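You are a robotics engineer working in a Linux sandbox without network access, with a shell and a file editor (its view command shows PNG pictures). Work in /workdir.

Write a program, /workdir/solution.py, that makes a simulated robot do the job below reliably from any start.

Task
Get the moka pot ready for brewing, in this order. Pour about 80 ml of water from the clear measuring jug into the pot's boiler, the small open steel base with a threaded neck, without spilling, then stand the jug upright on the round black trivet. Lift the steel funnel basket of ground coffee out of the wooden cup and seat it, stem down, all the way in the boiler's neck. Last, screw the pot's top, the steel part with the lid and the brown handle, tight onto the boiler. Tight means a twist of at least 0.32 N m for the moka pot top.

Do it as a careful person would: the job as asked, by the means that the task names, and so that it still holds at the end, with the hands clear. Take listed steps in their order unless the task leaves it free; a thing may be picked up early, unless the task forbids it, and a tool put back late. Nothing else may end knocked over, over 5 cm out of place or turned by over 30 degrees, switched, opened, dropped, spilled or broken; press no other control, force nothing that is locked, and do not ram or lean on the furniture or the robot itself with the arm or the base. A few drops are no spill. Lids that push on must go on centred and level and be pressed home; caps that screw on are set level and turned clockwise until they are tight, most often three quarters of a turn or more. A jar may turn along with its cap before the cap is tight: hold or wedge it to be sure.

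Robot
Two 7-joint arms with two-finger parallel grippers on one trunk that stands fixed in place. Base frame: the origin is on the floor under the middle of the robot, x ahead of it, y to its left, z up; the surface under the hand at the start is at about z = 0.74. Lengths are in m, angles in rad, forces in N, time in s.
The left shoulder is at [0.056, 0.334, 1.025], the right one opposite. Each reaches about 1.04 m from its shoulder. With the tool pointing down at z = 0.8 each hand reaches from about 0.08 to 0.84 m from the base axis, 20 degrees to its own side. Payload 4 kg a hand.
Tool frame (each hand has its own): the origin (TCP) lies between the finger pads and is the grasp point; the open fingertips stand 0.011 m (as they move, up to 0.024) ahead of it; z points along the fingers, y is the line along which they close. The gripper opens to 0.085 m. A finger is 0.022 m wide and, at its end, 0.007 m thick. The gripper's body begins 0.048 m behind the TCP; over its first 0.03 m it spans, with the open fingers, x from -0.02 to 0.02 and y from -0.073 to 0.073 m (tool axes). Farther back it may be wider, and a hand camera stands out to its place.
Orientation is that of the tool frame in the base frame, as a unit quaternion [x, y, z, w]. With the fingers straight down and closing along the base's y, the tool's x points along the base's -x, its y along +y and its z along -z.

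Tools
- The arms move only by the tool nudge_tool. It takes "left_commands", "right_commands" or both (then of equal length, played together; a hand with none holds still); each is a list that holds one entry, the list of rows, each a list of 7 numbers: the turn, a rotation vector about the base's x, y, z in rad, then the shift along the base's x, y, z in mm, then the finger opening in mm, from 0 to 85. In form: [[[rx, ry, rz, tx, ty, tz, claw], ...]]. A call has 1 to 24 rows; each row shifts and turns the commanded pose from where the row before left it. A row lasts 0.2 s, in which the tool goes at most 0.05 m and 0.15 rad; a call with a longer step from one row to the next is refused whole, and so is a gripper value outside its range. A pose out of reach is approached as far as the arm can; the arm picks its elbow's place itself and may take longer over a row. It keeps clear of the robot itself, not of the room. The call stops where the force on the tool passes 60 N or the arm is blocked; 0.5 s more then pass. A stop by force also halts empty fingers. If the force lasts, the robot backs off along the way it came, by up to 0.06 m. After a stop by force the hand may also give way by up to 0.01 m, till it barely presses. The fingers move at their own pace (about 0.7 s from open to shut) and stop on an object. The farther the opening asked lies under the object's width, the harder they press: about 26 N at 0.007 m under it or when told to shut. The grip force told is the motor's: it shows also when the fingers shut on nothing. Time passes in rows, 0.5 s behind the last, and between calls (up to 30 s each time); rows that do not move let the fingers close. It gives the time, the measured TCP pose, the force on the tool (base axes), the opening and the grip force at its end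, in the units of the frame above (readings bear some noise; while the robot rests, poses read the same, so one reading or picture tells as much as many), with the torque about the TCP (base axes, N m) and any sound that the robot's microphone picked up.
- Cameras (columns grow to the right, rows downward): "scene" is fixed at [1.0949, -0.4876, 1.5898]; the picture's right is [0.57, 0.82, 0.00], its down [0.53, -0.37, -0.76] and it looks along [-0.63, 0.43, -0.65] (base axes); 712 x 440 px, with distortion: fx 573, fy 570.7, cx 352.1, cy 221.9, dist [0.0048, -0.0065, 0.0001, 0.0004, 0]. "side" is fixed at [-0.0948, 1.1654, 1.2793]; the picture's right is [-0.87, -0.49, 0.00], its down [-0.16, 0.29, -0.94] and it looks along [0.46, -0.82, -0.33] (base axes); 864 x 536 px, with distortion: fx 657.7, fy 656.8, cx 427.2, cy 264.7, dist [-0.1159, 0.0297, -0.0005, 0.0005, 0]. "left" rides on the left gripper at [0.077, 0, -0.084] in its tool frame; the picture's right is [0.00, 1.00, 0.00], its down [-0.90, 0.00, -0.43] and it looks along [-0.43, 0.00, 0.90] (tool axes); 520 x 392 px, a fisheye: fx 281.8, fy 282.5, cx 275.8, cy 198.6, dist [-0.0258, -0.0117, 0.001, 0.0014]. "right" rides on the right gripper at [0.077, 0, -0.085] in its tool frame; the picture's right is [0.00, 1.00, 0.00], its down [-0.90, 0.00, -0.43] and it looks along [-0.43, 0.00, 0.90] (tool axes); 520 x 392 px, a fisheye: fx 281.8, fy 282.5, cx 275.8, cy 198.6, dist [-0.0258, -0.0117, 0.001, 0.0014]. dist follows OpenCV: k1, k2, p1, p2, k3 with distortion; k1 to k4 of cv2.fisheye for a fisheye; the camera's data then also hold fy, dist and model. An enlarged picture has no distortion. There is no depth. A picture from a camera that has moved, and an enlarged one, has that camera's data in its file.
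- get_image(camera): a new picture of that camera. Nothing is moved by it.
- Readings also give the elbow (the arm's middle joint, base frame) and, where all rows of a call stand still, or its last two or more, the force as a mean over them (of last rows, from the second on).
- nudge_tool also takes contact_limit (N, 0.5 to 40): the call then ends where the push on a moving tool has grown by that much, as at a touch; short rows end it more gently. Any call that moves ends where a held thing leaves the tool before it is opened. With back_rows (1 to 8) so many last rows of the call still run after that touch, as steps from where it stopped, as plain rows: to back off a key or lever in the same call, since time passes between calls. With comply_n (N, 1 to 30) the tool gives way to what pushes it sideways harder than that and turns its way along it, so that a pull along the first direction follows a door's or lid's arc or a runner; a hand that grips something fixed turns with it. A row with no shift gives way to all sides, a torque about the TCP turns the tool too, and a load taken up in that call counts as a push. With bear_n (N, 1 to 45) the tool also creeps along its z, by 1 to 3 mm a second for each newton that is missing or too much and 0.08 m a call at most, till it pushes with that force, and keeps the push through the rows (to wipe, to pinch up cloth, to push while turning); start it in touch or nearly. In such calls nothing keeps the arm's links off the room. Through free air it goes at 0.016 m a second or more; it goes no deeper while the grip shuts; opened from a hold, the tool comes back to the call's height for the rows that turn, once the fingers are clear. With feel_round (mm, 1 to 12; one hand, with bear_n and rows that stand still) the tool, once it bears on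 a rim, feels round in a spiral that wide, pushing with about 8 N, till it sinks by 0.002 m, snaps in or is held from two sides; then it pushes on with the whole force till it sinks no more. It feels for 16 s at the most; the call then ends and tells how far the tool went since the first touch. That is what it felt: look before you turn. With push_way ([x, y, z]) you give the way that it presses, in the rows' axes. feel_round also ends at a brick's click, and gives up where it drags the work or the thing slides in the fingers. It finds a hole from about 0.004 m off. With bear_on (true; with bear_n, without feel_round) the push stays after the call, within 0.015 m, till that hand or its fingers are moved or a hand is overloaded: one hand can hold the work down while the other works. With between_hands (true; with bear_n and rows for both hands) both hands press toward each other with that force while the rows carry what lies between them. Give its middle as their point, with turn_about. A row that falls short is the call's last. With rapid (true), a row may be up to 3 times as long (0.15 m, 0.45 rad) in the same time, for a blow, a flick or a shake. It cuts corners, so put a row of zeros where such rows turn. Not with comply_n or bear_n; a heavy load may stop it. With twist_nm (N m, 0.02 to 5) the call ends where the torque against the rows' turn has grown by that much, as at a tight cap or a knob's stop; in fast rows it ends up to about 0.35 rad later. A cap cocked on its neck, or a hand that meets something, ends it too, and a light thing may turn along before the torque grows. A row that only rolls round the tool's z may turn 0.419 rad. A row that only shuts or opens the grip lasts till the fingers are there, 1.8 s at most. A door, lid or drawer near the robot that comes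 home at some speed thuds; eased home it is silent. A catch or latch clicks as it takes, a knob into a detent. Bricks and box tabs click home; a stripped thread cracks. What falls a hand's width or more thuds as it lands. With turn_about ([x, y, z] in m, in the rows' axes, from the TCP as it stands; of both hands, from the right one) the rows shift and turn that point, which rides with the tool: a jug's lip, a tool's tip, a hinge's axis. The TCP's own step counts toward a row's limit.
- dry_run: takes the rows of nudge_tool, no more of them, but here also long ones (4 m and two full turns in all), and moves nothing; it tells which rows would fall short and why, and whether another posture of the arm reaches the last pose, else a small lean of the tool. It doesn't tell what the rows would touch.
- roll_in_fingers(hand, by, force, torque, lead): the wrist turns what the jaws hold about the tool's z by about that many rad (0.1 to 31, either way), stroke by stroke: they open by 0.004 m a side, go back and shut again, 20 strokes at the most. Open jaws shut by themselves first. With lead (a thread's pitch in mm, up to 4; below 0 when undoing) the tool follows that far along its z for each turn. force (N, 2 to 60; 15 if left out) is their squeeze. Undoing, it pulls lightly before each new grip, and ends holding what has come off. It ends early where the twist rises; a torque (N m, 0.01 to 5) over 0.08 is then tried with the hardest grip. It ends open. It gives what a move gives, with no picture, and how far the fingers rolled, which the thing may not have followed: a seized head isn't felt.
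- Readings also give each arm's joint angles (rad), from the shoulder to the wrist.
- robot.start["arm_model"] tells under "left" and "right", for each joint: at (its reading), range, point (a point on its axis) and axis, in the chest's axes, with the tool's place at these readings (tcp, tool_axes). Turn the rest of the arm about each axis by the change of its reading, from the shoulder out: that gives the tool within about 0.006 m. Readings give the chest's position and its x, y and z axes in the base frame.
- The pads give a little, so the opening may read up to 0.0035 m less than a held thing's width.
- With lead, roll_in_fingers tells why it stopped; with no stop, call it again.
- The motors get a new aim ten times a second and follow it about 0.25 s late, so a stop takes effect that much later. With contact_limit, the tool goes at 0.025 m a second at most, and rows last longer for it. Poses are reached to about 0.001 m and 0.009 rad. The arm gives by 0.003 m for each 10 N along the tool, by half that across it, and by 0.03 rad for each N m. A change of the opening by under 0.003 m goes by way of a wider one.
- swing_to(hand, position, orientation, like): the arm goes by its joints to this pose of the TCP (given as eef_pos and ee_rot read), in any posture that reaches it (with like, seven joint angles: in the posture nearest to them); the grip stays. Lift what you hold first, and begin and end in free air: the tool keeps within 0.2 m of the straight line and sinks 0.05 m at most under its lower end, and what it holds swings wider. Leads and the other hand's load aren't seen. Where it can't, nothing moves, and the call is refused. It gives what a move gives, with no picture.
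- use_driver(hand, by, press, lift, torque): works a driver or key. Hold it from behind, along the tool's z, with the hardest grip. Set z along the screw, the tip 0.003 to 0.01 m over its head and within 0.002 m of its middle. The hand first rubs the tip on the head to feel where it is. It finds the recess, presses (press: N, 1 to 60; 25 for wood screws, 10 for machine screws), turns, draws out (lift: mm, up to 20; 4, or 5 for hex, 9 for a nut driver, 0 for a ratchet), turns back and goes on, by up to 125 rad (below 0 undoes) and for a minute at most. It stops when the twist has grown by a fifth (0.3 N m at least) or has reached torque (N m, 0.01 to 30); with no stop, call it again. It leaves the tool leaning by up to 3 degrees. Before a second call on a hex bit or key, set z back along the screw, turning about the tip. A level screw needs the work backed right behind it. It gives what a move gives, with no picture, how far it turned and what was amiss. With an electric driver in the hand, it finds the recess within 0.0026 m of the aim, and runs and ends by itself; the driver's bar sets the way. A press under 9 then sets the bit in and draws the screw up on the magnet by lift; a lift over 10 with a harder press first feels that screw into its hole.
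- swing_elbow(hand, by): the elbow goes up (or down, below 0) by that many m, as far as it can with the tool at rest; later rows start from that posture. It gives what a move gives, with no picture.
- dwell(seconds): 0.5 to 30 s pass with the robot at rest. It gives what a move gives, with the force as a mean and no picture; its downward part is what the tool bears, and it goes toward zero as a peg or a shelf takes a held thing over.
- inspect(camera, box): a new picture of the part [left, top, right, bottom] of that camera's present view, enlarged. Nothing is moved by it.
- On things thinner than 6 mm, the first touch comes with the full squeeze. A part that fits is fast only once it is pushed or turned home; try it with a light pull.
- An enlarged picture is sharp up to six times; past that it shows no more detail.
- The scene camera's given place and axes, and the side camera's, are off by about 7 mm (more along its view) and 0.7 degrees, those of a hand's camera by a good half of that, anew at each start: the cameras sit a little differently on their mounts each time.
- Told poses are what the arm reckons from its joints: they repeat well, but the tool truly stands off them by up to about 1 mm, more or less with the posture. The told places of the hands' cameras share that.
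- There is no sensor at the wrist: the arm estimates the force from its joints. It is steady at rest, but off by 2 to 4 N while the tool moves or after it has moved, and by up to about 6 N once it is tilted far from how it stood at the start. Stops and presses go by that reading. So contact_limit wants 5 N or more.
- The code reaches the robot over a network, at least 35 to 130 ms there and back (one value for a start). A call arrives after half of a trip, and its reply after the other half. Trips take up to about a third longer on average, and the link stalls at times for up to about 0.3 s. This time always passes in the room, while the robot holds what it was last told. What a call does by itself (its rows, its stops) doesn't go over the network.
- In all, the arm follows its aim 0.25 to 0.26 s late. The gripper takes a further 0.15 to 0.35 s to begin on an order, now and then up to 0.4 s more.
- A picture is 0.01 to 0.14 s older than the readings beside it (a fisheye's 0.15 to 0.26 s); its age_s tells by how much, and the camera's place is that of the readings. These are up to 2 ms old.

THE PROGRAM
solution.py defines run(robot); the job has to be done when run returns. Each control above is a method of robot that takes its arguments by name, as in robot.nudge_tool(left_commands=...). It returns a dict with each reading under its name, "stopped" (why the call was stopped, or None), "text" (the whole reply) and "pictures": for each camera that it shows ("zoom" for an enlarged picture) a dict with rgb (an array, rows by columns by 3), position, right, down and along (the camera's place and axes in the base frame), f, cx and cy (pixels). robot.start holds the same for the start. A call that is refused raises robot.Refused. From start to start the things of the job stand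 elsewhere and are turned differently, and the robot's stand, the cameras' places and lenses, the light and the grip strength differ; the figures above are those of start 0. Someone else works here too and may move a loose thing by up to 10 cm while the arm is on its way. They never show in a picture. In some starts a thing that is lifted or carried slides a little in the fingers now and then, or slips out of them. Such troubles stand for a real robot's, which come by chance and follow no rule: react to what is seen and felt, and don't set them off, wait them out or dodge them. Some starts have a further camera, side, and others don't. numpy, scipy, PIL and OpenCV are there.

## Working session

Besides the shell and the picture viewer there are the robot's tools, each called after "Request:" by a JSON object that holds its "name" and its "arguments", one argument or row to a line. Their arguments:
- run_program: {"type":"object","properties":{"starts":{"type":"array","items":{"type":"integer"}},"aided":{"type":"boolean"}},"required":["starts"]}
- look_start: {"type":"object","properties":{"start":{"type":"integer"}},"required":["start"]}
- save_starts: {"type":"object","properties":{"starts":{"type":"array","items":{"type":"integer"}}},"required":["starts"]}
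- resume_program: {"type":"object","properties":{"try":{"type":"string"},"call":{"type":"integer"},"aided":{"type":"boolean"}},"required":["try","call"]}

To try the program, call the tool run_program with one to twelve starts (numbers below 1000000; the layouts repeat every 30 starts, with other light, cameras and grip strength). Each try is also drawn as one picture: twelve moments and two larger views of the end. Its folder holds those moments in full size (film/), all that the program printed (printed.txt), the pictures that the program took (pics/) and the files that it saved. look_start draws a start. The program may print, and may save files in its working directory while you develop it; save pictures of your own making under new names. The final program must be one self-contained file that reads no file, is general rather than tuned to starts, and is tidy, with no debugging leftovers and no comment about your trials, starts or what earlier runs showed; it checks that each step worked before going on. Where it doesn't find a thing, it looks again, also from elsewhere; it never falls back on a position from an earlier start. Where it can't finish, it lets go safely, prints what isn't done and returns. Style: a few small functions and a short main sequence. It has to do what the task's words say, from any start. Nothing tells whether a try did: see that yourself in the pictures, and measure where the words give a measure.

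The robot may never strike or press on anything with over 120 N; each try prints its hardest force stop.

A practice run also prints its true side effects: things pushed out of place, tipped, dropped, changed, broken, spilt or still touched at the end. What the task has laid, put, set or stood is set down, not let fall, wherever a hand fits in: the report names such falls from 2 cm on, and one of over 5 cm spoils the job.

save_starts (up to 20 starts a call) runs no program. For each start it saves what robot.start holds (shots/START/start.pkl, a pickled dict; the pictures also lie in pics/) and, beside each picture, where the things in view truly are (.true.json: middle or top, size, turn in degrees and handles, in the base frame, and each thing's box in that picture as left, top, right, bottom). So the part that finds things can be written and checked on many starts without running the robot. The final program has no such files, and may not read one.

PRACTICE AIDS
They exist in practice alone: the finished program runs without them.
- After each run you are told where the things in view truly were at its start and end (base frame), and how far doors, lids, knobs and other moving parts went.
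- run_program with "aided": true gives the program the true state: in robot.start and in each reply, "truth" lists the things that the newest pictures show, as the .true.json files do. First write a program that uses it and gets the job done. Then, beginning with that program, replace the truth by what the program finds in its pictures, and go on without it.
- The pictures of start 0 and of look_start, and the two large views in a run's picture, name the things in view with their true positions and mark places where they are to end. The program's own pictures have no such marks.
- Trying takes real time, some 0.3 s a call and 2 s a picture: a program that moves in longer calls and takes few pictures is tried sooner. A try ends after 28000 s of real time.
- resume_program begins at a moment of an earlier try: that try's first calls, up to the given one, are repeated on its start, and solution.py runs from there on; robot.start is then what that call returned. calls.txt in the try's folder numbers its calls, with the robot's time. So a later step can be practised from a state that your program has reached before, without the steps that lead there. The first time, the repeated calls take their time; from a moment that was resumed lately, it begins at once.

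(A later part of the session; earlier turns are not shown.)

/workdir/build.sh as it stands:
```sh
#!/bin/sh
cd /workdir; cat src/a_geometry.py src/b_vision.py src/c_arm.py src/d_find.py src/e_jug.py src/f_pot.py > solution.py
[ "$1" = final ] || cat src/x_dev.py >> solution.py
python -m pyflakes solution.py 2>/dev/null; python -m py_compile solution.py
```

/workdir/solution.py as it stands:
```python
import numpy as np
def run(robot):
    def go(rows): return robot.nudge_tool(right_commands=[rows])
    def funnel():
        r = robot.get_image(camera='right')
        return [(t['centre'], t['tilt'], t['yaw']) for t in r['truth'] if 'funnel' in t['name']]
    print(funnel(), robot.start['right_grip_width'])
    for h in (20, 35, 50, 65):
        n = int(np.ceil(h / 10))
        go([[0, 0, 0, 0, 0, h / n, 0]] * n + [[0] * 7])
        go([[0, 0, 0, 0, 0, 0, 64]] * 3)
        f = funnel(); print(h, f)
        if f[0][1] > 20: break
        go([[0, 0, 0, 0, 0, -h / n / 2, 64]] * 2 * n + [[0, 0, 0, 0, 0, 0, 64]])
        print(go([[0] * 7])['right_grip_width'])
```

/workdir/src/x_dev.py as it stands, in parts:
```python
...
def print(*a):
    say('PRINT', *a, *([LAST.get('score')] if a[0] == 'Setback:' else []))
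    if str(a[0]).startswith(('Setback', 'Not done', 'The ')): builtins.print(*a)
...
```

```bash
cd /workdir; cat src/f_pot.py src/x_dev.py
```

```text
# ---------------------------------------------------------------- the funnel

TIP_EDGE = np.array([-0.011, 0, 0.0204])        # the lower edge of slanting fingertips, tool frame
FLANGE_OVER_TIPS, SEATED = 0.0105, 0.002 * UP   # as far as the cup lets the tips go; the flange over the neck's edge


def funnel_grasp(bench, funnel):
    """A slanting pinch on the flange's edge, with the fingertips just above the cup and the wrist well bent."""
    arm, pillars = bench.right, bench.pillars("funnel")

    def cost(grasp):
        straight = max(0, deg(30) - wrap(bearing(grasp.R[:, 2]) - arm.plane(grasp)))
        askew = grasp.R[:, 1] @ funnel.R[:, 2]
        return arm.burden([grasp, grasp + UP * 0.07], pillars) + (askew / 0.1) ** 2 + 6 * straight
    return min((Pose.putting(TIP_EDGE, funnel.p - FLANGE_OVER_TIPS * UP + 0.001 * heading(way), pointing(way, deg(lean)))
                for way in np.radians(np.arange(0, 150, 4)) for lean in (50, 60)), key=cost)


def see_funnel(arm, expected):
    view = arm.look(expected.p, 0.045)
    rough, _ = fit([view], match_funnel, expected, [0.006, 0.006, 0.006, 0.3, 0.3, 0], 0.003, 0.02)
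    seen, score = fit([view], match_funnel, rough, [0.002, 0.002, 0.002, 0.1, 0.1, 0], 0.001, 0.02)
    if score < 0.45:
        raise Setback("cannot make out the funnel")
    return seen


def see_held_funnel(arm):
    arm.check_grip()
    arm.held = arm.pose.inverse() @ see_funnel(arm, arm.load())


def levelled(arm, place, azimuth):
    """The tool pose, fingers toward the azimuth, that has the held funnel upright at the place."""
    return arm.placing(Pose(place, tipped(azimuth - bearing(arm.held.R[0] + arm.held.R[2]))))


def take_funnel(bench):
    arm = bench.right
    arm.opening, arm.wrist_flipped = 64.0, True

    def lookout(funnel):
        grasp = funnel_grasp(bench, funnel)
        return grasp + (0.07 * UP - 0.04 * grasp.R[:, 2])
    funnel = bench.close_in(arm, "funnel", lookout)
    bench.scan(arm, arm.look(), "jar", funnel.p, [0.14, 0.14])
    grasp = funnel_grasp(bench, funnel)
    arm.fly(grasp + UP * 0.025, floor=0.9, step=0.02)
    bench.make_sure(arm, "funnel")
    arm.go(grasp, step=0.004, contact_limit=12)
    arm.shut_on("funnel", funnel)
    arm.go(grasp + funnel.R[:, 2] * 0.02, levelled(arm, funnel.p + UP * 0.07, bearing(grasp.R[:, 2])),
           step=0.012, turn=0.05)
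    see_held_funnel(arm)


def plan_funnel(bench, neck):
    """Which way the fingers are to point at the boiler, and from where the camera sees it past the funnel."""
    arm, pillars = bench.right, bench.pillars("boiler", "funnel")

    def lookout(azimuth):
        return levelled(arm, neck.p + 0.075 * UP - 0.12 * heading(azimuth), azimuth)

    def cost(azimuth):
        hand = [lookout(azimuth), levelled(arm, neck.p, azimuth)]
        return arm.burden(hand, pillars) + crowding([hand[0] @ arm.held], BALLS["funnel"], pillars) + 0.1 * azimuth
    azimuth = min(np.radians(np.arange(30, 180, 10)), key=cost)
    return azimuth, lookout(azimuth)


def sink_funnel(arm, neck):
    """Lower the funnel till the fingertips are at the neck; says whether it went in without tipping on the rim."""
    for lift in (0.0175, (arm.load().p - arm.pose @ TIP_EDGE)[2] + 0.0025):
        arm.move(arm.pose + (neck + UP * lift - arm.load().p), step=0.002, contact_limit=10)
        see_held_funnel(arm)
        if arm.load().tilt() > deg(3) or arm.load().p[2] > neck[2] + 0.02:
            return False
    return True


def insert_funnel(bench):
    """Line the funnel up over the boiler's neck, lower it and let it settle."""
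    arm = bench.right
    if not arm.holding:
        take_funnel(bench)
    boiler = bench.close_in(arm, "boiler", lambda neck: plan_funnel(bench, neck)[1])
    azimuth, neck = plan_funnel(bench, boiler)[0], boiler.p

    def over(lift):
        return levelled(arm, neck + UP * lift, azimuth)
    see_held_funnel(arm)
    arm.go(over(0.075), step=0.02)
    arm.go(over(0.042), step=0.005, contact_limit=10)
    see_held_funnel(arm)
    seen, score = fit([arm.look(neck, 0.045)], match_near_neck, Pose(neck, tipped(azimuth + math.pi)),
                      [0.004, 0.004, 0, 0, 0, 0], 0.001)
    neck = seen.p if score > 0.5 else neck
    for _ in range(6):
        arm.move(over(0.025), step=0.004, contact_limit=10)
        if sink_funnel(arm, neck):
            del bench.places["funnel"]
            return arm.let_go(66, arm.pose + UP * 0.03)
        neck = neck + 0.001 * heading(bearing(arm.load().R[:, 2]))      # caught on the rim, it leans toward the hole
        arm.move(arm.pose + UP * 0.008, step=0.003)
    arm.go(over(0.075), step=0.01)
    raise Setback("the funnel does not go into the boiler's neck")


def seat_funnel(bench):
    """Put the funnel in, see that it is all the way in, and press its flange home with the fingertips if not."""
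    if "funnel" in bench.places:
        insert_funnel(bench)
    arm, home = bench.right, bench.places["boiler"] + SEATED
    for _ in range(3):
        arm.go(Pose.putting(TIP_EDGE, home.p + UP * 0.035, arm.pose.R), step=0.01)
        funnel = see_funnel(arm, home + UP * 0.004)
        place = at_height(funnel.p, home.p[2])
        if funnel.p[2] < place[2] + 0.004 and funnel.tilt() < deg(5):
            return bench.note("boiler", Pose(place), KINDS["funnel"]._replace(settle=None))
        if funnel.p[2] > place[2] + 0.011 and funnel.tilt() > deg(12):
            bench.note("funnel", funnel)
            break
        arm.grip(50)
        arm.move(Pose.putting(TIP_EDGE, place - UP * 0.005, arm.pose.R), step=0.003, contact_limit=10)
    raise Setback("the funnel does not go all the way in")


# ---------------------------------------------------------------- the top

PINCH = Pose([0, 0, -0.016], pointing(0))       # the tool in the frame of the lid, and the lid in the tool's
FOOT = -LID_HEIGHT * UP
LID_SEEN = Pose([0, 0, 0.0008], tipped(0, deg(-1.2)))       # a held lid's dome hides a little of its far edge
SCREWED_HEIGHT = 0.0795                         # the lid over the funnel's flange
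STROKE, LEAST_TURN = 2.6, 3.6                   # the last joint's way to either side; the thread binds after more
PRESS, LAST_PRESS, TIGHT = 45.0, 54.0, 0.34     # N, N, and N m more than the free-running thread takes
CLOCKWISE = np.array([0, 0, -0.1, 0, 0, 0])


def over_lid(arm, place, roll=0.0):
    """The tool upright at the pinch on a lid at the place, with the last joint at the roll."""
    return Pose(place, tipped(arm.plane(Pose(place) @ PINCH) + roll)) @ PINCH


def pinch_top(bench, arm):
    """Pinch the top across its lid, clear of the handle and the spout, with room to turn it clockwise."""
    arm.opening = 85.0

    def grasp(top):
        grasps = [top @ Pose(R=tipped(azimuth + deg(skew))) @ PINCH for azimuth in (0, math.pi) for skew in (0, -20, 20)]
        return min(grasps, key=lambda pose: abs(arm.roll_at(pose) - 1.8) + 1.5 * abs(pose.R[:, 0] @ top.R[:, 1]))

    def lookout(top):
        R, across = grasp(top).R, heading(arm.plane(grasp(top)) - math.pi / 2)
        return min((Pose(top.p + UP * 0.12, spin(deg(lean) * across) @ R) for lean in (0, 15)), key=arm.strain)
    top = bench.close_in(arm, "top", lookout)
    arm.fly(grasp(top) + top.R[:, 2] * 0.05, floor=0.9, step=0.02)
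    bench.make_sure(arm, "top")
    arm.go(grasp(top), step=0.004, contact_limit=12)
    arm.shut_on("top", top)


def see_held_top(arm):
    """Note how the top lies in the fingers."""
    arm.check_grip()
    top, lid = arm.load(), arm.pose @ (PINCH + 0.007 * UP)
    view = arm.look(lid.p, 0.06)
    rough, _ = fit([view], match_held_top, lid, [0.006, 0.002, 0.012, 0, 0.45, 0], 0.002, 0.04)
    seen, score = fit([view], match_lid, rough, [0.003, 0.001, 0.004, 0, 0.1, 0], 0.001, 0.04)
    if score < 0.43:
        raise Setback("cannot make out the top in the hand")
    seen = seen @ LID_SEEN @ Pose(R=tipped(bearing(lid.R.T @ top.R[:, 0])))
    if norm(seen @ FOOT - top @ FOOT) > 0.003:
        arm.held = arm.pose.inverse() @ seen
    if arm.held.p[2] > -0.005 or arm.held.tilt() < deg(168):
        raise Setback("the top has slid far in the fingers")


def take_top(bench, arm):
    pinch_top(bench, arm)
    arm.go(arm.placing(arm.load().upright(at_height(arm.load().p, TABLE + LID_HEIGHT + 0.022))), step=0.006, turn=0.06)
    see_held_top(arm)


def park_top(bench, arm, *other):
    """Stand the top on a free spot of the table near where it is, one that the other hand reaches too."""
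    here = arm.load().upright(at_height(arm.load().p, TABLE + LID_HEIGHT))

    def cost(top):
        return (sum(hand.burden([over_lid(hand, top.p)], bench.pillars("top")) for hand in (arm, *other))
                + crowding([top], [[0, 0, -0.045, 0.08]], bench.pillars("top"))
                + 2 * norm(top.p - here.p) + 100 * max(0, NEAR_EDGE - top.p[0]))
    top = min((here + shift for shift in nearby(0.05, 0.1, 0.15, 0.2)), key=cost)
    bench.bring(arm, arm.placing(top + UP * 0.022))
    arm.move(arm.placing(top + UP * -0.015), step=0.003, contact_limit=10)
    arm.move(arm.pose + UP * 0.002)
    bench.note("top", top)
    arm.let_go(85, arm.pose @ Pose(-0.08 * UP))


def top_lookout(bench, arm, neck):
    """From where, with the top low beside the boiler, the camera sees the funnel in it."""
    pillars, lid = bench.pillars("top"), at_height(neck.p, TABLE + LID_HEIGHT + 0.022)

    def cost(pose):
        return (arm.burden([pose], pillars) + crowding([pose @ arm.held], BALLS["top"], pillars)
                + 2 * norm(pose.p - arm.pose.p) + 0.1 * abs(arm.roll_at(pose) - arm.roll)
                + 30 * max(0, NEAR_EDGE - pose.p[0]))
    besides = [over_lid(arm, lid, roll) @ Pose([-0.055, aside, 0])
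               for roll in np.linspace(-0.4, STROKE, 11) for aside in (-0.095, 0.095)]
    return min((arm.placing((pose @ arm.held).upright(at_height(pose.p, lid[2]))) for pose in besides), key=cost)


def set_top_on(bench, arm):
    """Lower the top over the boiler's neck and press it onto the thread; says whether it went on."""
    neck = bench.close_in(arm, "boiler", lambda neck: top_lookout(bench, arm, neck))

    def over(lift):
        return arm.placing(arm.load().upright(neck.p + UP * (LID_HEIGHT + lift)))
    see_held_top(arm)
    arm.go(Pose(at_height(arm.pose.p, over(0.015).p[2]), over(0.015).R), over(0.015), step=0.018)
    see_held_top(arm)
    touched = arm.move(over(0.012), over(-0.016), step=0.003, contact_limit=10)
    for search in ({}, {"feel_round": 4}) if touched else ():
        arm.send([np.zeros(6)] * 3, bear_n=10, **search)
        see_held_top(arm)
        if abs(arm.load().p[2] - neck.p[2] - SCREWED_HEIGHT - 0.003) < 0.005:
            return True
    arm.move(over(0.02), step=0.01)
    return False


def leave_top_on(bench, arm):
    height = bench.places["boiler"].p[2] + SCREWED_HEIGHT
    bench.note("top", arm.load().upright(at_height(arm.load().p, height)))
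    arm.let_go(85, arm.pose + UP * 0.06)


def put_top_on(bench):
    """Set the top on the boiler with the hand that can turn it there, the other one passing it if need be."""
    arm, other = bench.right, bench.left
    if arm.strain(over_lid(arm, bench.places["boiler"].p + UP * LID_HEIGHT)) > 0.88:
        arm, other = other, arm
    if not (arm.holding or other.holding) and arm.strain(over_lid(arm, bench.places["top"].p)) > 0.88:
        take_top(bench, other)
    if other.holding:
        park_top(bench, other, arm)
    other.rest()
    if not arm.holding:
        take_top(bench, arm)
    if not set_top_on(bench, arm):
        park_top(bench, arm)
        raise Setback("the top does not go onto the boiler's neck")
    bench.screwer, bench.turned, bench.twists = arm, 0.0, []
    if arm.pose.tilt() < deg(178.5):
        leave_top_on(bench, arm)


def stroke(bench, arm):
    """Turn the top clockwise as far as the wrist goes, pressing so that the table holds the boiler; True if it binds."""
    while arm.roll > 0.2 - STROKE:
        start = arm.pose
        arm.send([CLOCKWISE] * 4, bear_n=PRESS if bench.turned > 1.2 else 15)
        bench.turned += wrap(bearing(start.R[:, 0]) - bearing(arm.pose.R[:, 0]))
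        bench.twists.append(arm.torque[2])
        arm.check_grip()
        if len(bench.twists) > 5 and np.mean(bench.twists[-3:]) - np.median(bench.twists[:-3][:12]) > TIGHT:
            return True
    return False


def screw_top(bench):
    if not bench.screwer:
        put_top_on(bench)
    arm = bench.screwer
    for _ in range(4):
        if not arm.holding:
            pinch_top(bench, arm)
        bound = stroke(bench, arm)
        if bound and bench.turned < LEAST_TURN:
            arm.send([-CLOCKWISE] * int(10 * bench.turned), bear_n=10)
            arm.go(arm.pose + UP * 0.04, step=0.005)
            bench.screwer = None
            raise Setback("the top has gone on askew")
        if bound:
            arm.send([[0, 0, 0, 0, 0, -np.clip((LAST_PRESS - arm.force[2]) * 0.3, 0, 3.5)], *[CLOCKWISE] * 3])
        leave_top_on(bench, arm)
        if bound:
            return
    raise Setback("the top does not come tight")


# ---------------------------------------------------------------- the job

def put_down(bench, arm):
    """Leave what the hand holds where it is safe."""
    if arm.holding == "jug":
        park_jug(bench, arm)
    elif arm.holding == "funnel":
        home = arm.placing(bench.places["funnel"])
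        bench.bring(arm, home + UP * 0.07)
        arm.move(home, step=0.003, contact_limit=10)
        arm.let_go(66, arm.pose + UP * 0.07)
    elif arm.holding == "top":
        (leave_top_on if bench.screwer else park_top)(bench, arm)


def recover(bench, arm):
    """After a setback: put down what the hand no longer holds well, and lift an empty hand off its work."""
    if arm.holding and not arm.has_grip():
        bench.lost.add(arm.holding)
        arm.holding = None
    if arm.holding:
        try:
            {"jug": see_held_jug, "funnel": see_held_funnel, "top": see_held_top}[arm.holding](arm)
        except Setback:
            put_down(bench, arm)
    if not arm.holding:
        arm.let_go(85, Pose(at_height(arm.pose.p, max(arm.pose.p[2], 0.95)), arm.pose.R))


def attempt(bench, step, tries=8):
    """Do a step, looking for what is missing and beginning anew after a setback; says whether it is done."""
    for count in range(tries):
        try:
            for arm in (bench.left, bench.right) if count else ():
                recover(bench, arm)
            if bench.lost:
                bench.survey()
            step(bench)
            return True
        except (Setback, bench.robot.Refused) as setback:
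            print("Setback:", setback)
        if bench.vain_searches > 2:
            break
    return False


def leave(bench, arm):
    """Let go safely and take the hand out of the way."""
    for _ in range(3):
        try:
            recover(bench, arm)
            put_down(bench, arm)
            return arm.rest()
        except (Setback, bench.robot.Refused) as setback:
            print("Setback:", setback)


STEPS = [
    ("checking the left camera", lambda bench: bench.true_up_camera(bench.left)),
    ("checking the right camera", lambda bench: bench.true_up_camera(bench.right)),
    ("pouring the water", pour_water),
    ("standing the jug on the trivet", stand_jug),
    ("seating the funnel in the boiler", seat_funnel),
    ("screwing the top on", screw_top),
]


def run(robot):
    bench, steps = Bench(robot), list(STEPS)
    while steps and attempt(bench, steps[0][1]):
        steps.pop(0)
    for arm in (bench.left, bench.right):
        leave(bench, arm)
    print("Not done: " + ", ".join(name for name, _ in steps) if steps else "The moka pot is ready.")


# ---------------------------------------------------------------- dev helpers
import pickle, sys, builtins, traceback, time
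np.set_printoptions(precision=4, suppress=True, linewidth=200)
LAST, DATA, LOG = {}, [], open('log.txt', 'w')
T0 = time.time()
def say(*a): builtins.print(f"[{LAST.get('n')}]", *a, file=LOG, flush=True)
def print(*a):
    say('PRINT', *a, *([LAST.get('score')] if a[0] == 'Setback:' else []))
    if str(a[0]).startswith(('Setback', 'Not done', 'The ')): builtins.print(*a)
def mm(v): return np.round(np.asarray(v) * 1000, 1)
def true_jug():
    t = LAST['measuring jug']; c = np.array(t['centre']); az = deg(t['yaw'] + 180)
    return Pose.putting([-0.015, 0, 0.0722], c, tipped(az, deg(t['tilt'])))
def true_place(name):
    try:
        if name == 'jug': return true_jug().p
        if name == 'boiler': return at_height(LAST['moka boiler neck']['top'], 0.8015)
        if name == 'trivet': return at_height(LAST['trivet']['centre'], 0.754)
        if name == 'top': t = LAST['moka pot top']; return np.array(t['centre']) + 0.019 * heading(deg(t['yaw'])) + UP * 0.045
        if name == 'funnel': return np.array(LAST['coffee funnel basket']['centre']) + [0.005, 0.003, 0.028]
        if name == 'jar': return at_height(LAST['jar lid']['centre'], 0.871)
    except KeyError: return np.full(3, np.nan)
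TRUE_NAMES = {'jug': ('measuring jug',), 'funnel': ('coffee funnel basket',), 'top': ('moka pot top',)}
_call = Arm.call
def _logged(self, tool, **a):
    t0 = time.time()
    o = _call(self, tool, **a); LAST['n'] = LAST.get('n', 0) + 1
    LAST['clock'] = o.get('clock', LAST.get('clock'))
    spent = LAST.setdefault('spent', {}); spent[tool] = np.add(spent.get(tool, 0), [1, time.time() - t0])
    b = LAST['bench']
    if self.side + '_joint angles' in o: LAST['joints' + self.side] = np.array(o[self.side + '_joint angles'])
    for arm in (b.left, b.right):
        for n in TRUE_NAMES.get(arm.holding, ()): LAST.setdefault('touched', set()).add(n)
    for t in o.get('truth', []):
        if 'centre' in t or t['name'] == 'moka boiler neck':
            old = LAST.get(t['name'])
            if old and t['name'] not in ('moka pot lid', 'lid') and 'centre' in t and norm(np.subtract(old['centre'], t['centre'])) > 0.006 and t['name'] not in LAST.get('touched', ()): say('MOVED', t['name'], old['centre'], old.get('yaw'), t['centre'], t.get('yaw'), t.get('tilt'))
            LAST[t['name']] = t; LAST.get('touched', set()).discard(t['name'])
    if o.get('stopped'): say('  ! STOPPED', self.side, tool, o['stopped'].split(';')[0].replace('the force on the tool changed by as much as was asked', 'touch'))
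    if 'bear_n' in a and b.screwer: say('twist', round(b.turned, 1), mm(self.pose.p - b.places['boiler'].p), self.force.round(0), round(self.roll, 1), self.width, round(self.torque[2], 2))
    elif self.holding in ('top', 'funnel') and ('bear_n' in a or 'contact_limit' in a or o.get('stopped')): say('  at', mm(self.load().p - b.places['boiler'].p), self.force.round(0), self.torque.round(2), self.width)
    extra = [l for l in o['text'].split('\n') if not l.startswith(('left', 'right', 'chest', 'clock', 'stops so', 'stopped'))]
    if extra and extra != ['every row is in reach'] and tool not in ('inspect', 'get_image', 'swing_elbow'): say('  >', str(extra)[:200])
    if tool in ('inspect', 'get_image'):
        st = [f.name for f in traceback.extract_stack()[:-2] if f.name not in ('_w', '_logged', '<listcomp>')][-3:]
        pic = dict(list(o['pictures'].values())[0]); pic['rgb'] = cv2.imencode('.png', pic['rgb'])[1]
        DATA.append(dict(n=LAST['n'], tag=st, side=self.side, tool=(self.pose.p, self.pose.R), mount=(self.mount.p, self.mount.R), held=(self.held.p.copy(), self.held.R), picture=pic, truth={k: v for k, v in LAST.items() if isinstance(v, dict) and 'name' in v}))
    return o
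Arm.call = _logged
def spy(owner, name, after, before=None):
    f = owner[name] if isinstance(owner, dict) else getattr(owner, name)
    def _w(*a, **k):
        if before: before(*a)
        r = f(*a, **k)
        try: after(r, *a)
        except Exception as e: say('spy failed', name, repr(e))
        return r
    owner.__setitem__(name, _w) if isinstance(owner, dict) else setattr(owner, name, _w)
G = globals()
spy(G, 'fit', lambda r, *a: (LAST.__setitem__('score', (LAST.get('score', [])[-2:] + [round(float(r[1]), 2)])), LAST.__setitem__('fit', r[0])))
spy(Bench, '__init__', lambda r, b, *a: LAST.__setitem__('bench', b))
spy(Bench, 'confirm', lambda r, b, arm, name, place: say('confirm', arm.side[0], name, r, LAST.pop('score', None), 'err', mm((b.places[name].p if r else place) - true_place(name)), round(math.degrees(bearing(b.places[name].R[:, 0]))) if r else '', np.round((b.places[name].p if r else place)[:2], 3)))
spy(Bench, 'make_sure', lambda r, b, arm, name, *a: say('sure', name, LAST.pop('score')[-1], mm(LAST['fit'].p - b.places[name].p)))
spy(G, 'true_mount', lambda r, *a: say('mount', mm(r[0].p), Rotation.from_matrix(r[0].R).as_rotvec(degrees=True).round(2), mm(r[1])))
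def _keep(arm, *a): LAST['held'] = (arm.held.p.copy(), arm.held.R.copy())
def _same(arm): return 'same' if np.allclose(arm.held.p, LAST['held'][0]) else 'NEW'
def _jug(r, arm, *a):
    j = LAST['fit']; r = (arm.pose.inverse() @ j).inverse(); d = r @ FROM_BEHIND.inverse()
    say('jug in hand', _same(arm), len(a), LAST.pop('score', [0])[-1 - len(a):], 'sag', round(-Rotation.from_matrix(d.R).as_rotvec(degrees=True)[1], 1), mm(r.p - FROM_BEHIND.p), 'tilt', round(math.degrees(math.acos(j.R[2, 2])), 1), *(('true', LAST['measuring jug']['tilt'], 'lip err', mm(j @ LIP - true_jug() @ LIP), 'used', mm(arm.load() @ LIP - true_jug() @ LIP)) if 'measuring jug' in LAST else ()))
spy(G, 'see_held_jug', _jug, _keep)
spy(G, 'millilitres', lambda r, *a: say('  ml', round(r, 1), LAST.pop('score', [0])[-1], 't', LAST['clock']))
def _funnel(r, arm):
    f = arm.load(); r = arm.held; t = LAST.get('coffee funnel basket')
    say('funnel in hand', LAST.pop('score', [0])[-1], mm(r.p), r.R[:, 2].round(3), 'tilt', round(math.degrees(math.acos(f.R[2, 2])), 1), *(('true', t['tilt'], 'err', mm(f @ [0, 0, -0.029] - t['centre'])) if t else ()))
spy(G, 'see_held_funnel', _funnel)
spy(G, 'sink_funnel', lambda r, arm, neck: say('SINK', r, 'aim', mm((neck - LAST['bench'].places['boiler'].p) @ tipped(bearing(arm.pose.R[:, 2])))[:2], 'is', mm((arm.load().p - neck) @ tipped(bearing(arm.pose.R[:, 2]))), 'tilt', (arm.load().R[:, 2] @ tipped(bearing(arm.pose.R[:, 2])) * 57.3)[:2].round(1)))
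def _top(r, arm):
    t = LAST.get('moka pot top')
    say('top in hand', _same(arm), LAST.pop('score', [0])[-1], mm(arm.pose.inverse() @ (LAST['fit'] @ LID_SEEN).p), 'in-hand tilt', round(180 - math.degrees((arm.pose.inverse() @ LAST['fit'] @ LID_SEEN).tilt()), 1), 'w', arm.width, *(('true tilt', t['tilt'], 'err', mm(arm.load().p - true_place('top'))) if t else ()))
spy(G, 'see_held_top', _top, _keep)
spy(G, 'see_funnel', lambda r, arm, e: arm.holding or say('seated?', LAST.pop('score')[-1], mm(r.p - e.p), round(math.degrees(r.tilt()), 1), LAST.get('coffee funnel basket', {}).get('centre'), LAST.get('coffee funnel basket', {}).get('tilt')))
spy(Arm, 'fly', lambda r, arm, goal, *a: say('carry' if arm.holding else 'fly', arm.side[0], np.round(a, 3), goal.p.round(3), 'strain', round(arm.strain(goal), 2), arm.posture(goal).round(1), (LAST['joints' + arm.side] * np.resize([arm.sign, 1], 7)).round(1), 't', LAST['clock']))
spy(Arm, 'swing', lambda r, arm, *a: r or say('SWING REFUSED'))
spy(G, 'attempt', lambda r, *a: say('==== step', r, 'clock', LAST.get('clock'), 'wall', round(time.time() - T0)))
_run = run
def run(robot):
    try: _run(robot)
    except Exception:
        say(traceback.format_exc()); builtins.print('CRASH', traceback.format_exc()[-300:])
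    finally:
        say('spent', LAST.get('spent'), 'cpu', time.process_time())
        pickle.dump(DATA, open('data.pkl', 'wb'))
```

Request:
{"name": "resume_program", "arguments": {
  "try": "037_start305",
  "call": 46,
  "aided": true
}}

```text
start 305: the program ran to its end; ended at 104 s after 9 calls; force stops 0; side effects: none; picture: runs/039_start305/film.png
truly, at the start (base frame, m): measuring jug middle [0.32, -0.549, 0.812], turned 177.0 degrees; moka boiler middle [0.428, 0.003, 0.771], turned -12.0 degrees; trivet top [0.362, 0.47, 0.754], turned -165.0 degrees; coffee funnel basket middle [0.742, 0.054, 0.8], turned -33.0 degrees; moka boiler neck top [0.425, 0.004, 0.746], turned 114.0 degrees; moka pot lid middle [0.53, -0.2, 0.836], turned to -0.0 degrees (shut 0.0, open 112.0); moka pot top middle [0.53, -0.181, 0.787], turned -90.0 degrees; jar lid middle [0.731, 0.158, 0.863], turned 8.0 degrees; steel measuring spoon middle [0.537, -0.382, 0.743], turned 75.0 degrees; coffee bean jar middle [0.731, 0.158, 0.805], turned 8.0 degrees
truly, at the end (base frame, m): measuring jug middle [0.32, -0.549, 0.812], turned 177.0 degrees; moka boiler middle [0.428, 0.003, 0.771], turned -12.0 degrees; trivet top [0.362, 0.47, 0.754], turned -165.0 degrees; coffee funnel basket middle [0.731, 0.036, 0.793], turned -43.0 degrees; moka boiler neck top [0.425, 0.004, 0.746], turned 114.0 degrees; wooden grounds cup middle [0.738, 0.035, 0.778], turned -69.0 degrees; jar lid middle [0.731, 0.158, 0.863], turned 8.0 degrees; coffee bean jar middle [0.731, 0.158, 0.805], turned 8.0 degrees; striped tea towel middle [0.784, 0.029, 0.741], its own corners [[0.493, 0.097, 0.741], [0.64, -0.231, 0.741], [1.084, -0.028, 0.741], [0.8, 0.152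, 0.741]], 92% lying open; coffee mill head middle [0.864, 0.183, 0.784], turned 130.0 degrees; mill crank middle [0.955, 0.166, 0.76], turned to -0.0 degrees (shut 0.0, open 360.0); moka pot lid middle [0.53, -0.2, 0.836], turned to -0.0 degrees (shut 0.0, open 112.0); moka pot top middle [0.53, -0.181, 0.787], turned -90.0 degrees; lid middle [1.03, -0.21, 0.873], turned -102.0 degrees; chocolate syrup bottle middle [1.03, -0.21, 0.809], turned -102.0 degrees; tall tumbler middle [0.71, -0.36, 0.798], turned -90.0 degrees
truly, parts that move: moka pot lid turns from 0 (shut) to 112 (open) degrees: -0 at the start, -0 to -0 on the way, -0 at the end; frother switch slides from 0 (shut) to 8 (open) mm: 0 at the start, 0 to 0 on the way, 0 at the end; mill crank turns from 0 (shut) to 360 (open) degrees: -0 at the start, -0 to -0 on the way, -0 at the end
[([0.742, 0.054, 0.8], 12, -33.0)] 0.0548
20 [([0.741, 0.049, 0.8], 16, -30.0)]
0.0
35 [([0.731, 0.036, 0.793], 54, -43.0)]
```

View /workdir/runs/039_start305/film.png

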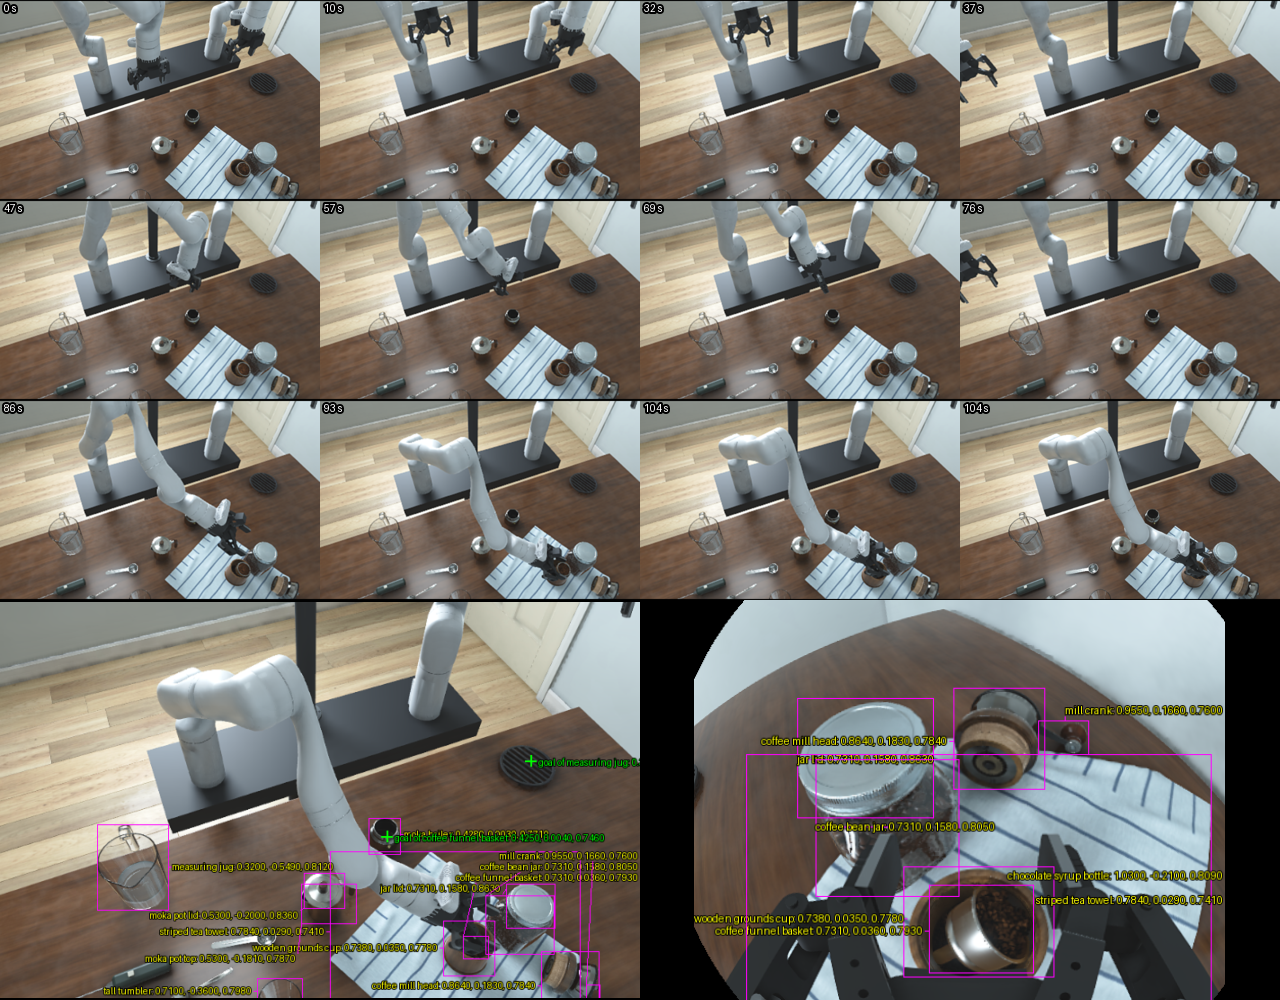

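```bash
cd /workdir; ls runs/039_start305/pics runs/039_start305; tail -15 runs/039_start305/calls.txt | cut -c1-250; cat dev/with.sh dev/brief.sh; ls dev
```

```text
runs/039_start305:
calls.txt
film
film.png
pics
printed.txt
solution.py

runs/039_start305/pics:
059_right.json
059_right.png
062_right.json
062_right.png
069_right.json
069_right.png
41 87.6 s inspect
42 87.7 s dry_run
43 90.3 s nudge_tool
44 90.3 s inspect
45 92.5 s nudge_tool
46 94.1 s nudge_tool
47 94.2 s get_image
48 95.3 s nudge_tool
49 96.7 s nudge_tool
50 96.7 s get_image
51 98.3 s nudge_tool
52 100.6 s nudge_tool
53 102.2 s nudge_tool
54 104.1 s nudge_tool
55 104.2 s get_image
#!/bin/sh
# with.sh <<EOF extra code : the dev build with extra code behind it
cd /workdir; ./build.sh; cat >> solution.py; python -m py_compile solution.py
#!/bin/sh
# brief.sh RUN : the telling lines of the logs
for d in runs/$1*; do echo "== $d"; grep -v "ml 0.0\|hand same\|\] fly\|] twist\|STOPPED.*as much as was asked\|spent\|${2:-@@@}" $d/log.txt | sed 's/stopped in row.*far along[^[]*//' | cut -c1-140; grep "twist" $d/log.txt | awk '{printf "%s:%s ", $3, $NF} END {print ""}'; done
base.py
brief.sh
f1.py
f2.py
f3.py
geo.py
h1.py
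h2.py
h3.py
h4.py
h5.py
j1.py
j2.py
j3.py
j4.py
j5.py
j6.py
j7.py
j8.py
j9.py
jugvol.py
kin.py
log.sh
m1.png
m2.png
mont.py
p2.py
p3.py
p4.py
pic.py
plans.py
plans2.py
probe_head.sh
show.py
sub.py
summ.py
t1.py
t2.py
t3.py
t4.py
t5.py
truths.py
v1.py
v2.py
v3.py
v4.py
v5.py
v6.py
v7.py
v8.py
with.sh
```

```bash
cd /workdir; python - <<'E'
import cv2, numpy as np
ims=[cv2.resize(cv2.imread(f'runs/039_start305/pics/{n}_right.png')[150:392,130:400],None,fx=2,fy=2,interpolation=cv2.INTER_CUBIC) for n in ('059','062','069')]
cv2.imwrite('/tmp/m.png',np.hstack(ims))
E
grep -h "funnel\|cup" -A12 shots/0/pics/*scene.true.json 2>/dev/null | head -80; ls shots/0 shots/0/pics
```

```text
{"time_s": 0.0, "things": [{"name": "measuring jug", "centre": [0.476, -0.356, 0.812], "size": [0.173, 0.12, 0.145], "yaw": -166.0, "tilt": 0, "foot_top_z": [0.74, 0.885], "handles": [[0.398, -0.375, 0.82]], "box": [161, 311, 243, 419]}, {"name": "moka boiler", "centre": [0.452, 0.239, 0.771], "size": [0.08, 0.073, 0.063], "yaw": 167.0, "tilt": 0, "foot_top_z": [0.74, 0.803], "box": [440, 222, 475, 262]}, {"name": "trivet", "top": [0.507, 0.438, 0.754], "size": [0.098, 0.098], "yaw": 145.0}, {"name": "coffee funnel basket", "centre": [0.842, 0.104, 0.8], "size": [0.055, 0.055, 0.058], "yaw": -33.0, "tilt": 12, "foot_top_z": [0.765, 0.836], "box": [549, 365, 587, 401]}, {"name": "moka boiler neck", "top": [0.455, 0.238, 0.746], "size": [0.051, 0.051], "yaw": -66.0}, {"name": "moka pot lid", "centre": [0.63, -0.15, 0.836], "handles": [[0.63, -0.15, 0.852]], "moves": "turns", "axis": [-1.0, 0.0, 0.0], "pivot": [0.63, -0.108, 0.832], "now": -0.0, "shut_open": [0.0, 112.0], "box": [333, 341, 382, 383]}, {"name": "moka pot top", "centre": [0.63, -0.131, 0.787], "size": [0.12, 0.081, 0.094], "yaw": -90.0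, "tilt": 0, "foot_top_z": [0.74, 0.834], "box": [332, 343, 395, 411]}, {"name": "trivet", "centre": [0.507, 0.438, 0.747], "size": [0.144, 0.144, 0.014], "yaw": 145.0, "tilt": 0, "foot_top_z": [0.74, 0.754], "box": [505, 207, 570, 250]}, {"name": "steel measuring spoon", "centre": [0.637, -0.333, 0.743], "size": [0.139, 0.042, 0.016], "yaw": 75.0, "tilt": 7, "foot_top_z": [0.726, 0.759], "box": [269, 427, 306, 445]}, {"name": "jar lid", "centre": [0.831, 0.208, 0.863], "size": [0.088, 0.088, 0.017], "yaw": 8.0, "tilt": 0, "foot_top_z": [0.854, 0.871], "box": [578, 309, 636, 356]}]}
shots/0:
pics
start.pkl

shots/0/pics:
000_left.json
000_left.png
000_left.true.json
000_right.json
000_right.png
000_right.true.json
000_scene.json
000_scene.png
000_scene.true.json
000_side.json
000_side.png
000_side.true.json
```

View /tmp/m.png

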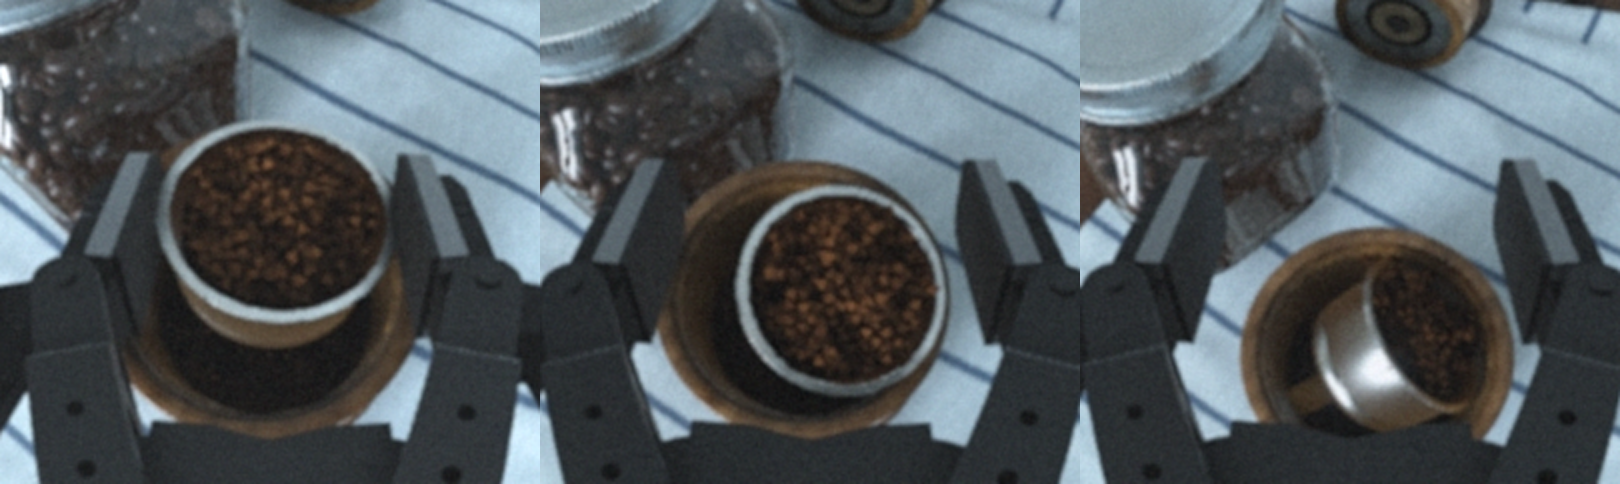

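```bash
cd /workdir; cat > /tmp/drop.py <<'E'
import numpy as np
def run(robot):
    def go(rows): return robot.nudge_tool(right_commands=[rows])
    def funnel():
        r = robot.get_image(camera='right')
        return [(t['centre'], t['tilt'], t['yaw']) for t in r['truth'] if 'funnel' in t['name'] or 'cup' in t['name']]
    print(funnel(), robot.start['right_grip_width'], list(robot.start), robot.start['right_eef_pos'], robot.start['right_ee_rot'])
    h = HEIGHT
    n = int(np.ceil(h / 10))
    go([[0, 0, 0, 0, 0, h / n, 0]] * n + [[0] * 7])
    print(funnel())
    go([[0, 0, 0, 0, 0, 0, 58]] * 3)
    print(h, funnel())
    robot.dwell(seconds=4)
    print(h, funnel())
E
sed 's/HEIGHT/45/' /tmp/drop.py > solution.py; grep -l . runs/*start40/log.txt runs/*start32/log.txt runs/*start304/log.txt; for f in $(ls runs/*start40/log.txt | tail -1) $(ls runs/*start32/log.txt | tail -1) $(ls runs/*start304/log.txt | tail -1); do echo $f; grep -B6 -A6 "not in the fingers\|leaves\|left the" $f | cut -c1-200 | head -24; done
```

```text
runs/028_start40/log.txt
runs/029_start40/log.txt
runs/030_start40/log.txt
runs/031_start40/log.txt
runs/035_start40/log.txt
runs/028_start32/log.txt
runs/030_start32/log.txt
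runs/031_start32/log.txt
runs/032_start32/log.txt
runs/035_start32/log.txt
runs/036_start32/log.txt
runs/036_start304/log.txt
runs/037_start304/log.txt
runs/035_start40/log.txt
[167] fly r [] [0.714 0.027 0.927] strain 0.34 [ 0.3  0.8  0.   1.6  1.  -0.5 -0.7] [ 0.4  0.8  0.   1.7  1.  -0.5 -0.7] t 246.5
[168] confirm r funnel True [0.51, 0.84] err [-1.2 -0.9 -0. ] 0 [0.746 0.056]
[170] confirm r jar True [0.72] err [-2.4 -8.9  0. ] 0 [0.729 0.149]
[172] fly r [] [0.741 0.046 0.862] strain 0.5 [ 0.2  1.   0.   1.3  1.5 -0.7 -1. ] [ 0.2  1.  -0.   1.3  1.5 -0.7 -0.9] t 249.6
[173] sure funnel 0.83 [ 0.6 -0.1 -0.1]
[177] funnel in hand 0.78 [-2.4  0.  15. ] [ 0.929  0.112 -0.352] tilt 1.2 true 2 err [-0.3 -0.9 -1. ]
[179]   ! STOPPED right nudge_tool stopped in row 13 (right hand): the held thing left the tool
[179]   at [306.2  41.1 124.4] [ 2. -2. -3.] [0.27 0.1  0.29] 0.0
[179]   > ['heard: thud']
[179] PRINT Setback: the right hand does not get where it should (stopped in row 13 (right hand): the held thing left the tool; the commanded pose is now the measured one) None
[185] fly r [] [ 0.29  -0.28   1.193] strain 0.71 [ 0.4 -0.4  0.   1.8  0.2  1.5 -0.4] [ 0.4 -0.4 -0.   1.8  0.1  1.5 -0.4] t 274.2
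[187] fly l [] [0.29  0.26  1.193] strain 0.72 [-0.6 -0.4  0.   1.8 -0.2  1.5  0.5] [-0.5 -0.4  0.   1.8 -0.2  1.5  0.5] t 280.9
[189] fly l [] [0.599 0.16  1.188] strain 0.55 [-0.4  0.2  0.   1.3 -0.2  1.1  0.5] [-0.4  0.2 -0.   1.3 -0.2  1.1  0.5] t 283.6
[191] fly r [] [ 0.486 -0.2    1.191] strain 0.62 [ 0.4  0.   0.   1.5  0.2  1.3 -0.4] [ 0.4  0.  -0.   1.5  0.2  1.3 -0.4] t 286.1
[193] fly r [] [ 0.247 -0.48   1.198] strain 0.8 [-0.9 -0.3  0.   1.6 -0.2  1.6  0.9] [-0.9 -0.3  0.   1.6 -0.2  1.6  0.9] t 291.1
[195] fly l [] [0.267 0.46  1.198] strain 0.79 [ 0.8 -0.3  0.   1.6  0.2  1.6 -0.7] [ 0.8 -0.3 -0.   1.6  0.2  1.6 -0.8] t 295.8
runs/036_start32/log.txt
[190] ==== step True clock 280.6 wall 1306
[193] fly r [] [0.818 0.064 0.927] strain 0.58 [ 0.3  1.   0.   1.1  1.7 -0.5 -1.4] [ 0.3  1.  -0.1  1.1  1.8 -0.5 -1.4] t 295.7
[194] confirm r funnel True [0.51, 0.86] err [ 0.1  2.4 -0. ] 0 [0.847 0.109]
[196] confirm r jar True [0.88] err [-1.  -0.3  0. ] 0 [0.83  0.208]
[198] fly r [] [0.841 0.1   0.862] strain 0.76 [ 0.3  1.2  0.   0.9  1.8 -0.6 -1.4] [ 0.3  1.2 -0.1  0.9  1.8 -0.5 -1.4] t 298.7
[199] sure funnel 0.86 [-0.6 -1.7  0.3]
[202]   ! STOPPED right nudge_tool stopped in row 8 (right hand): the held thing left the tool
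[202]   at [311.7 -17.3  98.4] [-1. -2.  2.] [ 0.14 -0.07  0.24] 0.0
[202] PRINT Setback: the right hand does not get where it should (stopped in row 8 (right hand): the held thing left the tool; the commanded pose is now the measured one) None
[208] fly r [] [ 0.29  -0.28   1.193] strain 0.71 [ 0.4 -0.4  0.   1.8  0.2  1.5 -0.4] [ 0.4 -0.4  0.   1.8  0.2  1.5 -0.4] t 319.8
[210] fly l [] [0.29  0.26  1.193] strain 0.72 [-0.6 -0.4  0.   1.8 -0.2  1.5  0.5] [-0.5 -0.4  0.   1.8 -0.2  1.5  0.5] t 326.3
[212] fly l [] [0.599 0.16  1.188] strain 0.55 [-0.4  0.2  0.   1.3 -0.2  1.1  0.5] [-0.4  0.2 -0.   1.3 -0.2  1.1  0.5] t 329.2
[214] confirm l funnel False [0.32, 0.37] err [-29. -21.   8.]  [0.818 0.088]
[215] fly r [] [ 0.486 -0.2    1.191] strain 0.62 [ 0.4  0.   0.   1.5  0.2  1.3 -0.4] [ 0.4  0.  -0.   1.5  0.2  1.3 -0.4] t 331.7
[217] confirm r funnel False [0.32, 0.42] err [-29. -25.   8.]  [0.818 0.084]
runs/037_start304/log.txt
[33] ==== step True clock 73.4 wall 96
[35] fly r [] [0.72  0.069 0.927] strain 0.39 [ 0.4  0.8  0.   1.5  1.2 -0.5 -0.9] [ 0.3  0.8 -0.   1.5  1.2 -0.5 -0.8] t 83.3
[36] confirm r funnel True [0.52, 0.87] err [-0.9 -0.2 -0. ] 0 [0.746 0.107]
[38] confirm r jar True [0.86] err [-1.7 -1.2  0. ] 0 [0.729 0.207]
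[40] fly r [] [0.74  0.097 0.862] strain 0.4 [ 0.4  1.   0.   1.4  1.2 -0.6 -0.8] [ 0.3  1.  -0.1  1.4  1.2 -0.5 -0.8] t 86.3
[41] sure funnel 0.83 [ 0.5  0.2 -0.1]
[44]   ! STOPPED right nudge_tool stopped in row 8 (right hand): the held thing left the tool
[44]   at [427.2  31.5  96.7] [ 1.  0. -1.] [ 0.29 -0.08  0.27] 0.0
[44] PRINT Setback: the right hand does not get where it should (stopped in row 8 (right hand): the held thing left the tool; the commanded pose is now the measured one) None
[50] fly r [] [ 0.29  -0.28   1.193] strain 0.71 [ 0.4 -0.4  0.   1.8  0.2  1.5 -0.4] [ 0.4 -0.4  0.   1.8  0.2  1.5 -0.4] t 105.8
[52] fly l [] [0.29  0.26  1.193] strain 0.72 [-0.6 -0.4  0.   1.8 -0.2  1.5  0.5] [-0.5 -0.4  0.   1.8 -0.2  1.5  0.5] t 112.5
[54] fly l [] [0.599 0.16  1.188] strain 0.55 [-0.4  0.2  0.   1.3 -0.2  1.1  0.5] [-0.5  0.2 -0.   1.3 -0.2  1.1  0.5] t 115.4
[56] confirm l funnel False [0.25, 0.32] err [-29. -21.   8.]  [0.718 0.088]
[57] fly r [] [ 0.486 -0.2    1.191] strain 0.62 [ 0.4  0.   0.   1.5  0.2  1.3 -0.4] [ 0.4  0.  -0.   1.5  0.2  1.3 -0.4] t 117.9
[59] fly r [] [ 0.247 -0.48   1.198] strain 0.8 [-0.9 -0.3  0.   1.6 -0.2  1.6  0.9] [-0.9 -0.3  0.   1.6 -0.2  1.6  0.9] t 123.0
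```

Request:
{"name": "resume_program", "arguments": {
  "try": "037_start305",
  "call": 46,
  "aided": true
}}

```text
start 305: the program ran to its end; ended at 102 s after 7 calls; force stops 0; side effects: none; picture: runs/040_start305/film.png
truly, at the start (base frame, m): measuring jug middle [0.32, -0.549, 0.812], turned 177.0 degrees; moka boiler middle [0.428, 0.003, 0.771], turned -12.0 degrees; trivet top [0.362, 0.47, 0.754], turned -165.0 degrees; coffee funnel basket middle [0.742, 0.054, 0.8], turned -33.0 degrees; moka boiler neck top [0.425, 0.004, 0.746], turned 114.0 degrees; moka pot lid middle [0.53, -0.2, 0.836], turned to -0.0 degrees (shut 0.0, open 112.0); moka pot top middle [0.53, -0.181, 0.787], turned -90.0 degrees; jar lid middle [0.731, 0.158, 0.863], turned 8.0 degrees; steel measuring spoon middle [0.537, -0.382, 0.743], turned 75.0 degrees; coffee bean jar middle [0.731, 0.158, 0.805], turned 8.0 degrees
truly, at the end (base frame, m): measuring jug middle [0.32, -0.549, 0.812], turned 177.0 degrees; moka boiler middle [0.428, 0.003, 0.771], turned -12.0 degrees; trivet top [0.362, 0.47, 0.754], turned -165.0 degrees; coffee funnel basket middle [0.741, 0.051, 0.8], turned -28.0 degrees; moka boiler neck top [0.425, 0.004, 0.746], turned 114.0 degrees; jar lid middle [0.731, 0.158, 0.863], turned 8.0 degrees; wooden grounds cup middle [0.737, 0.051, 0.778], turned -70.0 degrees; coffee bean jar middle [0.731, 0.158, 0.805], turned 8.0 degrees; striped tea towel middle [0.784, 0.029, 0.741], its own corners [[0.493, 0.097, 0.741], [0.64, -0.231, 0.741], [1.084, -0.028, 0.741], [0.8, 0.152, 0.741]], 92% lying open; coffee mill head middle [0.864, 0.183, 0.784], turned 130.0 degrees; mill crank middle [0.955, 0.166,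 0.76], turned to -0.0 degrees (shut 0.0, open 360.0); moka pot lid middle [0.53, -0.2, 0.836], turned to -0.0 degrees (shut 0.0, open 112.0); moka pot top middle [0.53, -0.181, 0.787], turned -90.0 degrees; chocolate syrup bottle middle [1.03, -0.21, 0.809], turned -102.0 degrees; tall tumbler middle [0.71, -0.36, 0.798], turned -90.0 degrees; trivet middle [0.362, 0.47, 0.747], turned -165.0 degrees
truly, parts that move: moka pot lid turns from 0 (shut) to 112 (open) degrees: -0 at the start, -0 to -0 on the way, -0 at the end; mill crank turns from 0 (shut) to 360 (open) degrees: -0 at the start, -0 to -0 on the way, -0 at the end
[([0.742, 0.054, 0.8], 12, -33.0), ([0.737, 0.051, 0.778], 0, -70.0)] 0.0548 ['stopped', 'text', 'clock', 'left_eef_pos', 'left_ee_rot', 'left_wrist_force', 'left_mean force', 'left_ft_torque', 'left_grip_width', 'left_gripper_force', 'left_joint angles', 'left_elbow', 'right_eef_pos', 'right_ee_rot', 'right_wrist_force', 'right_mean force', 'right_ft_torque', 'right_grip_width', 'right_gripper_force', 'right_joint angles', 'right_elbow', "right joints allow a turn about the tool's z of", 'chest position', 'chest axes', 'truth', 'pictures', 'arm_model'] [0.7425, 0.046, 0.8368] [0.763, 0.407, 0.444, -0.235]
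[([0.742, 0.055, 0.846], 12, -33.0), ([0.737, 0.051, 0.779], 0, -70.0)]
45 [([0.741, 0.051, 0.8], 19, -28.0), ([0.737, 0.051, 0.778], 0, -70.0)]
45 [([0.741, 0.051, 0.8], 19, -28.0), ([0.737, 0.051, 0.778], 0, -70.0)]
```

```bash
cd /workdir; sed 's/HEIGHT/70/; s/, list(robot.start).*$/)/' /tmp/drop.py > solution.py
```

```text
(no output)
```

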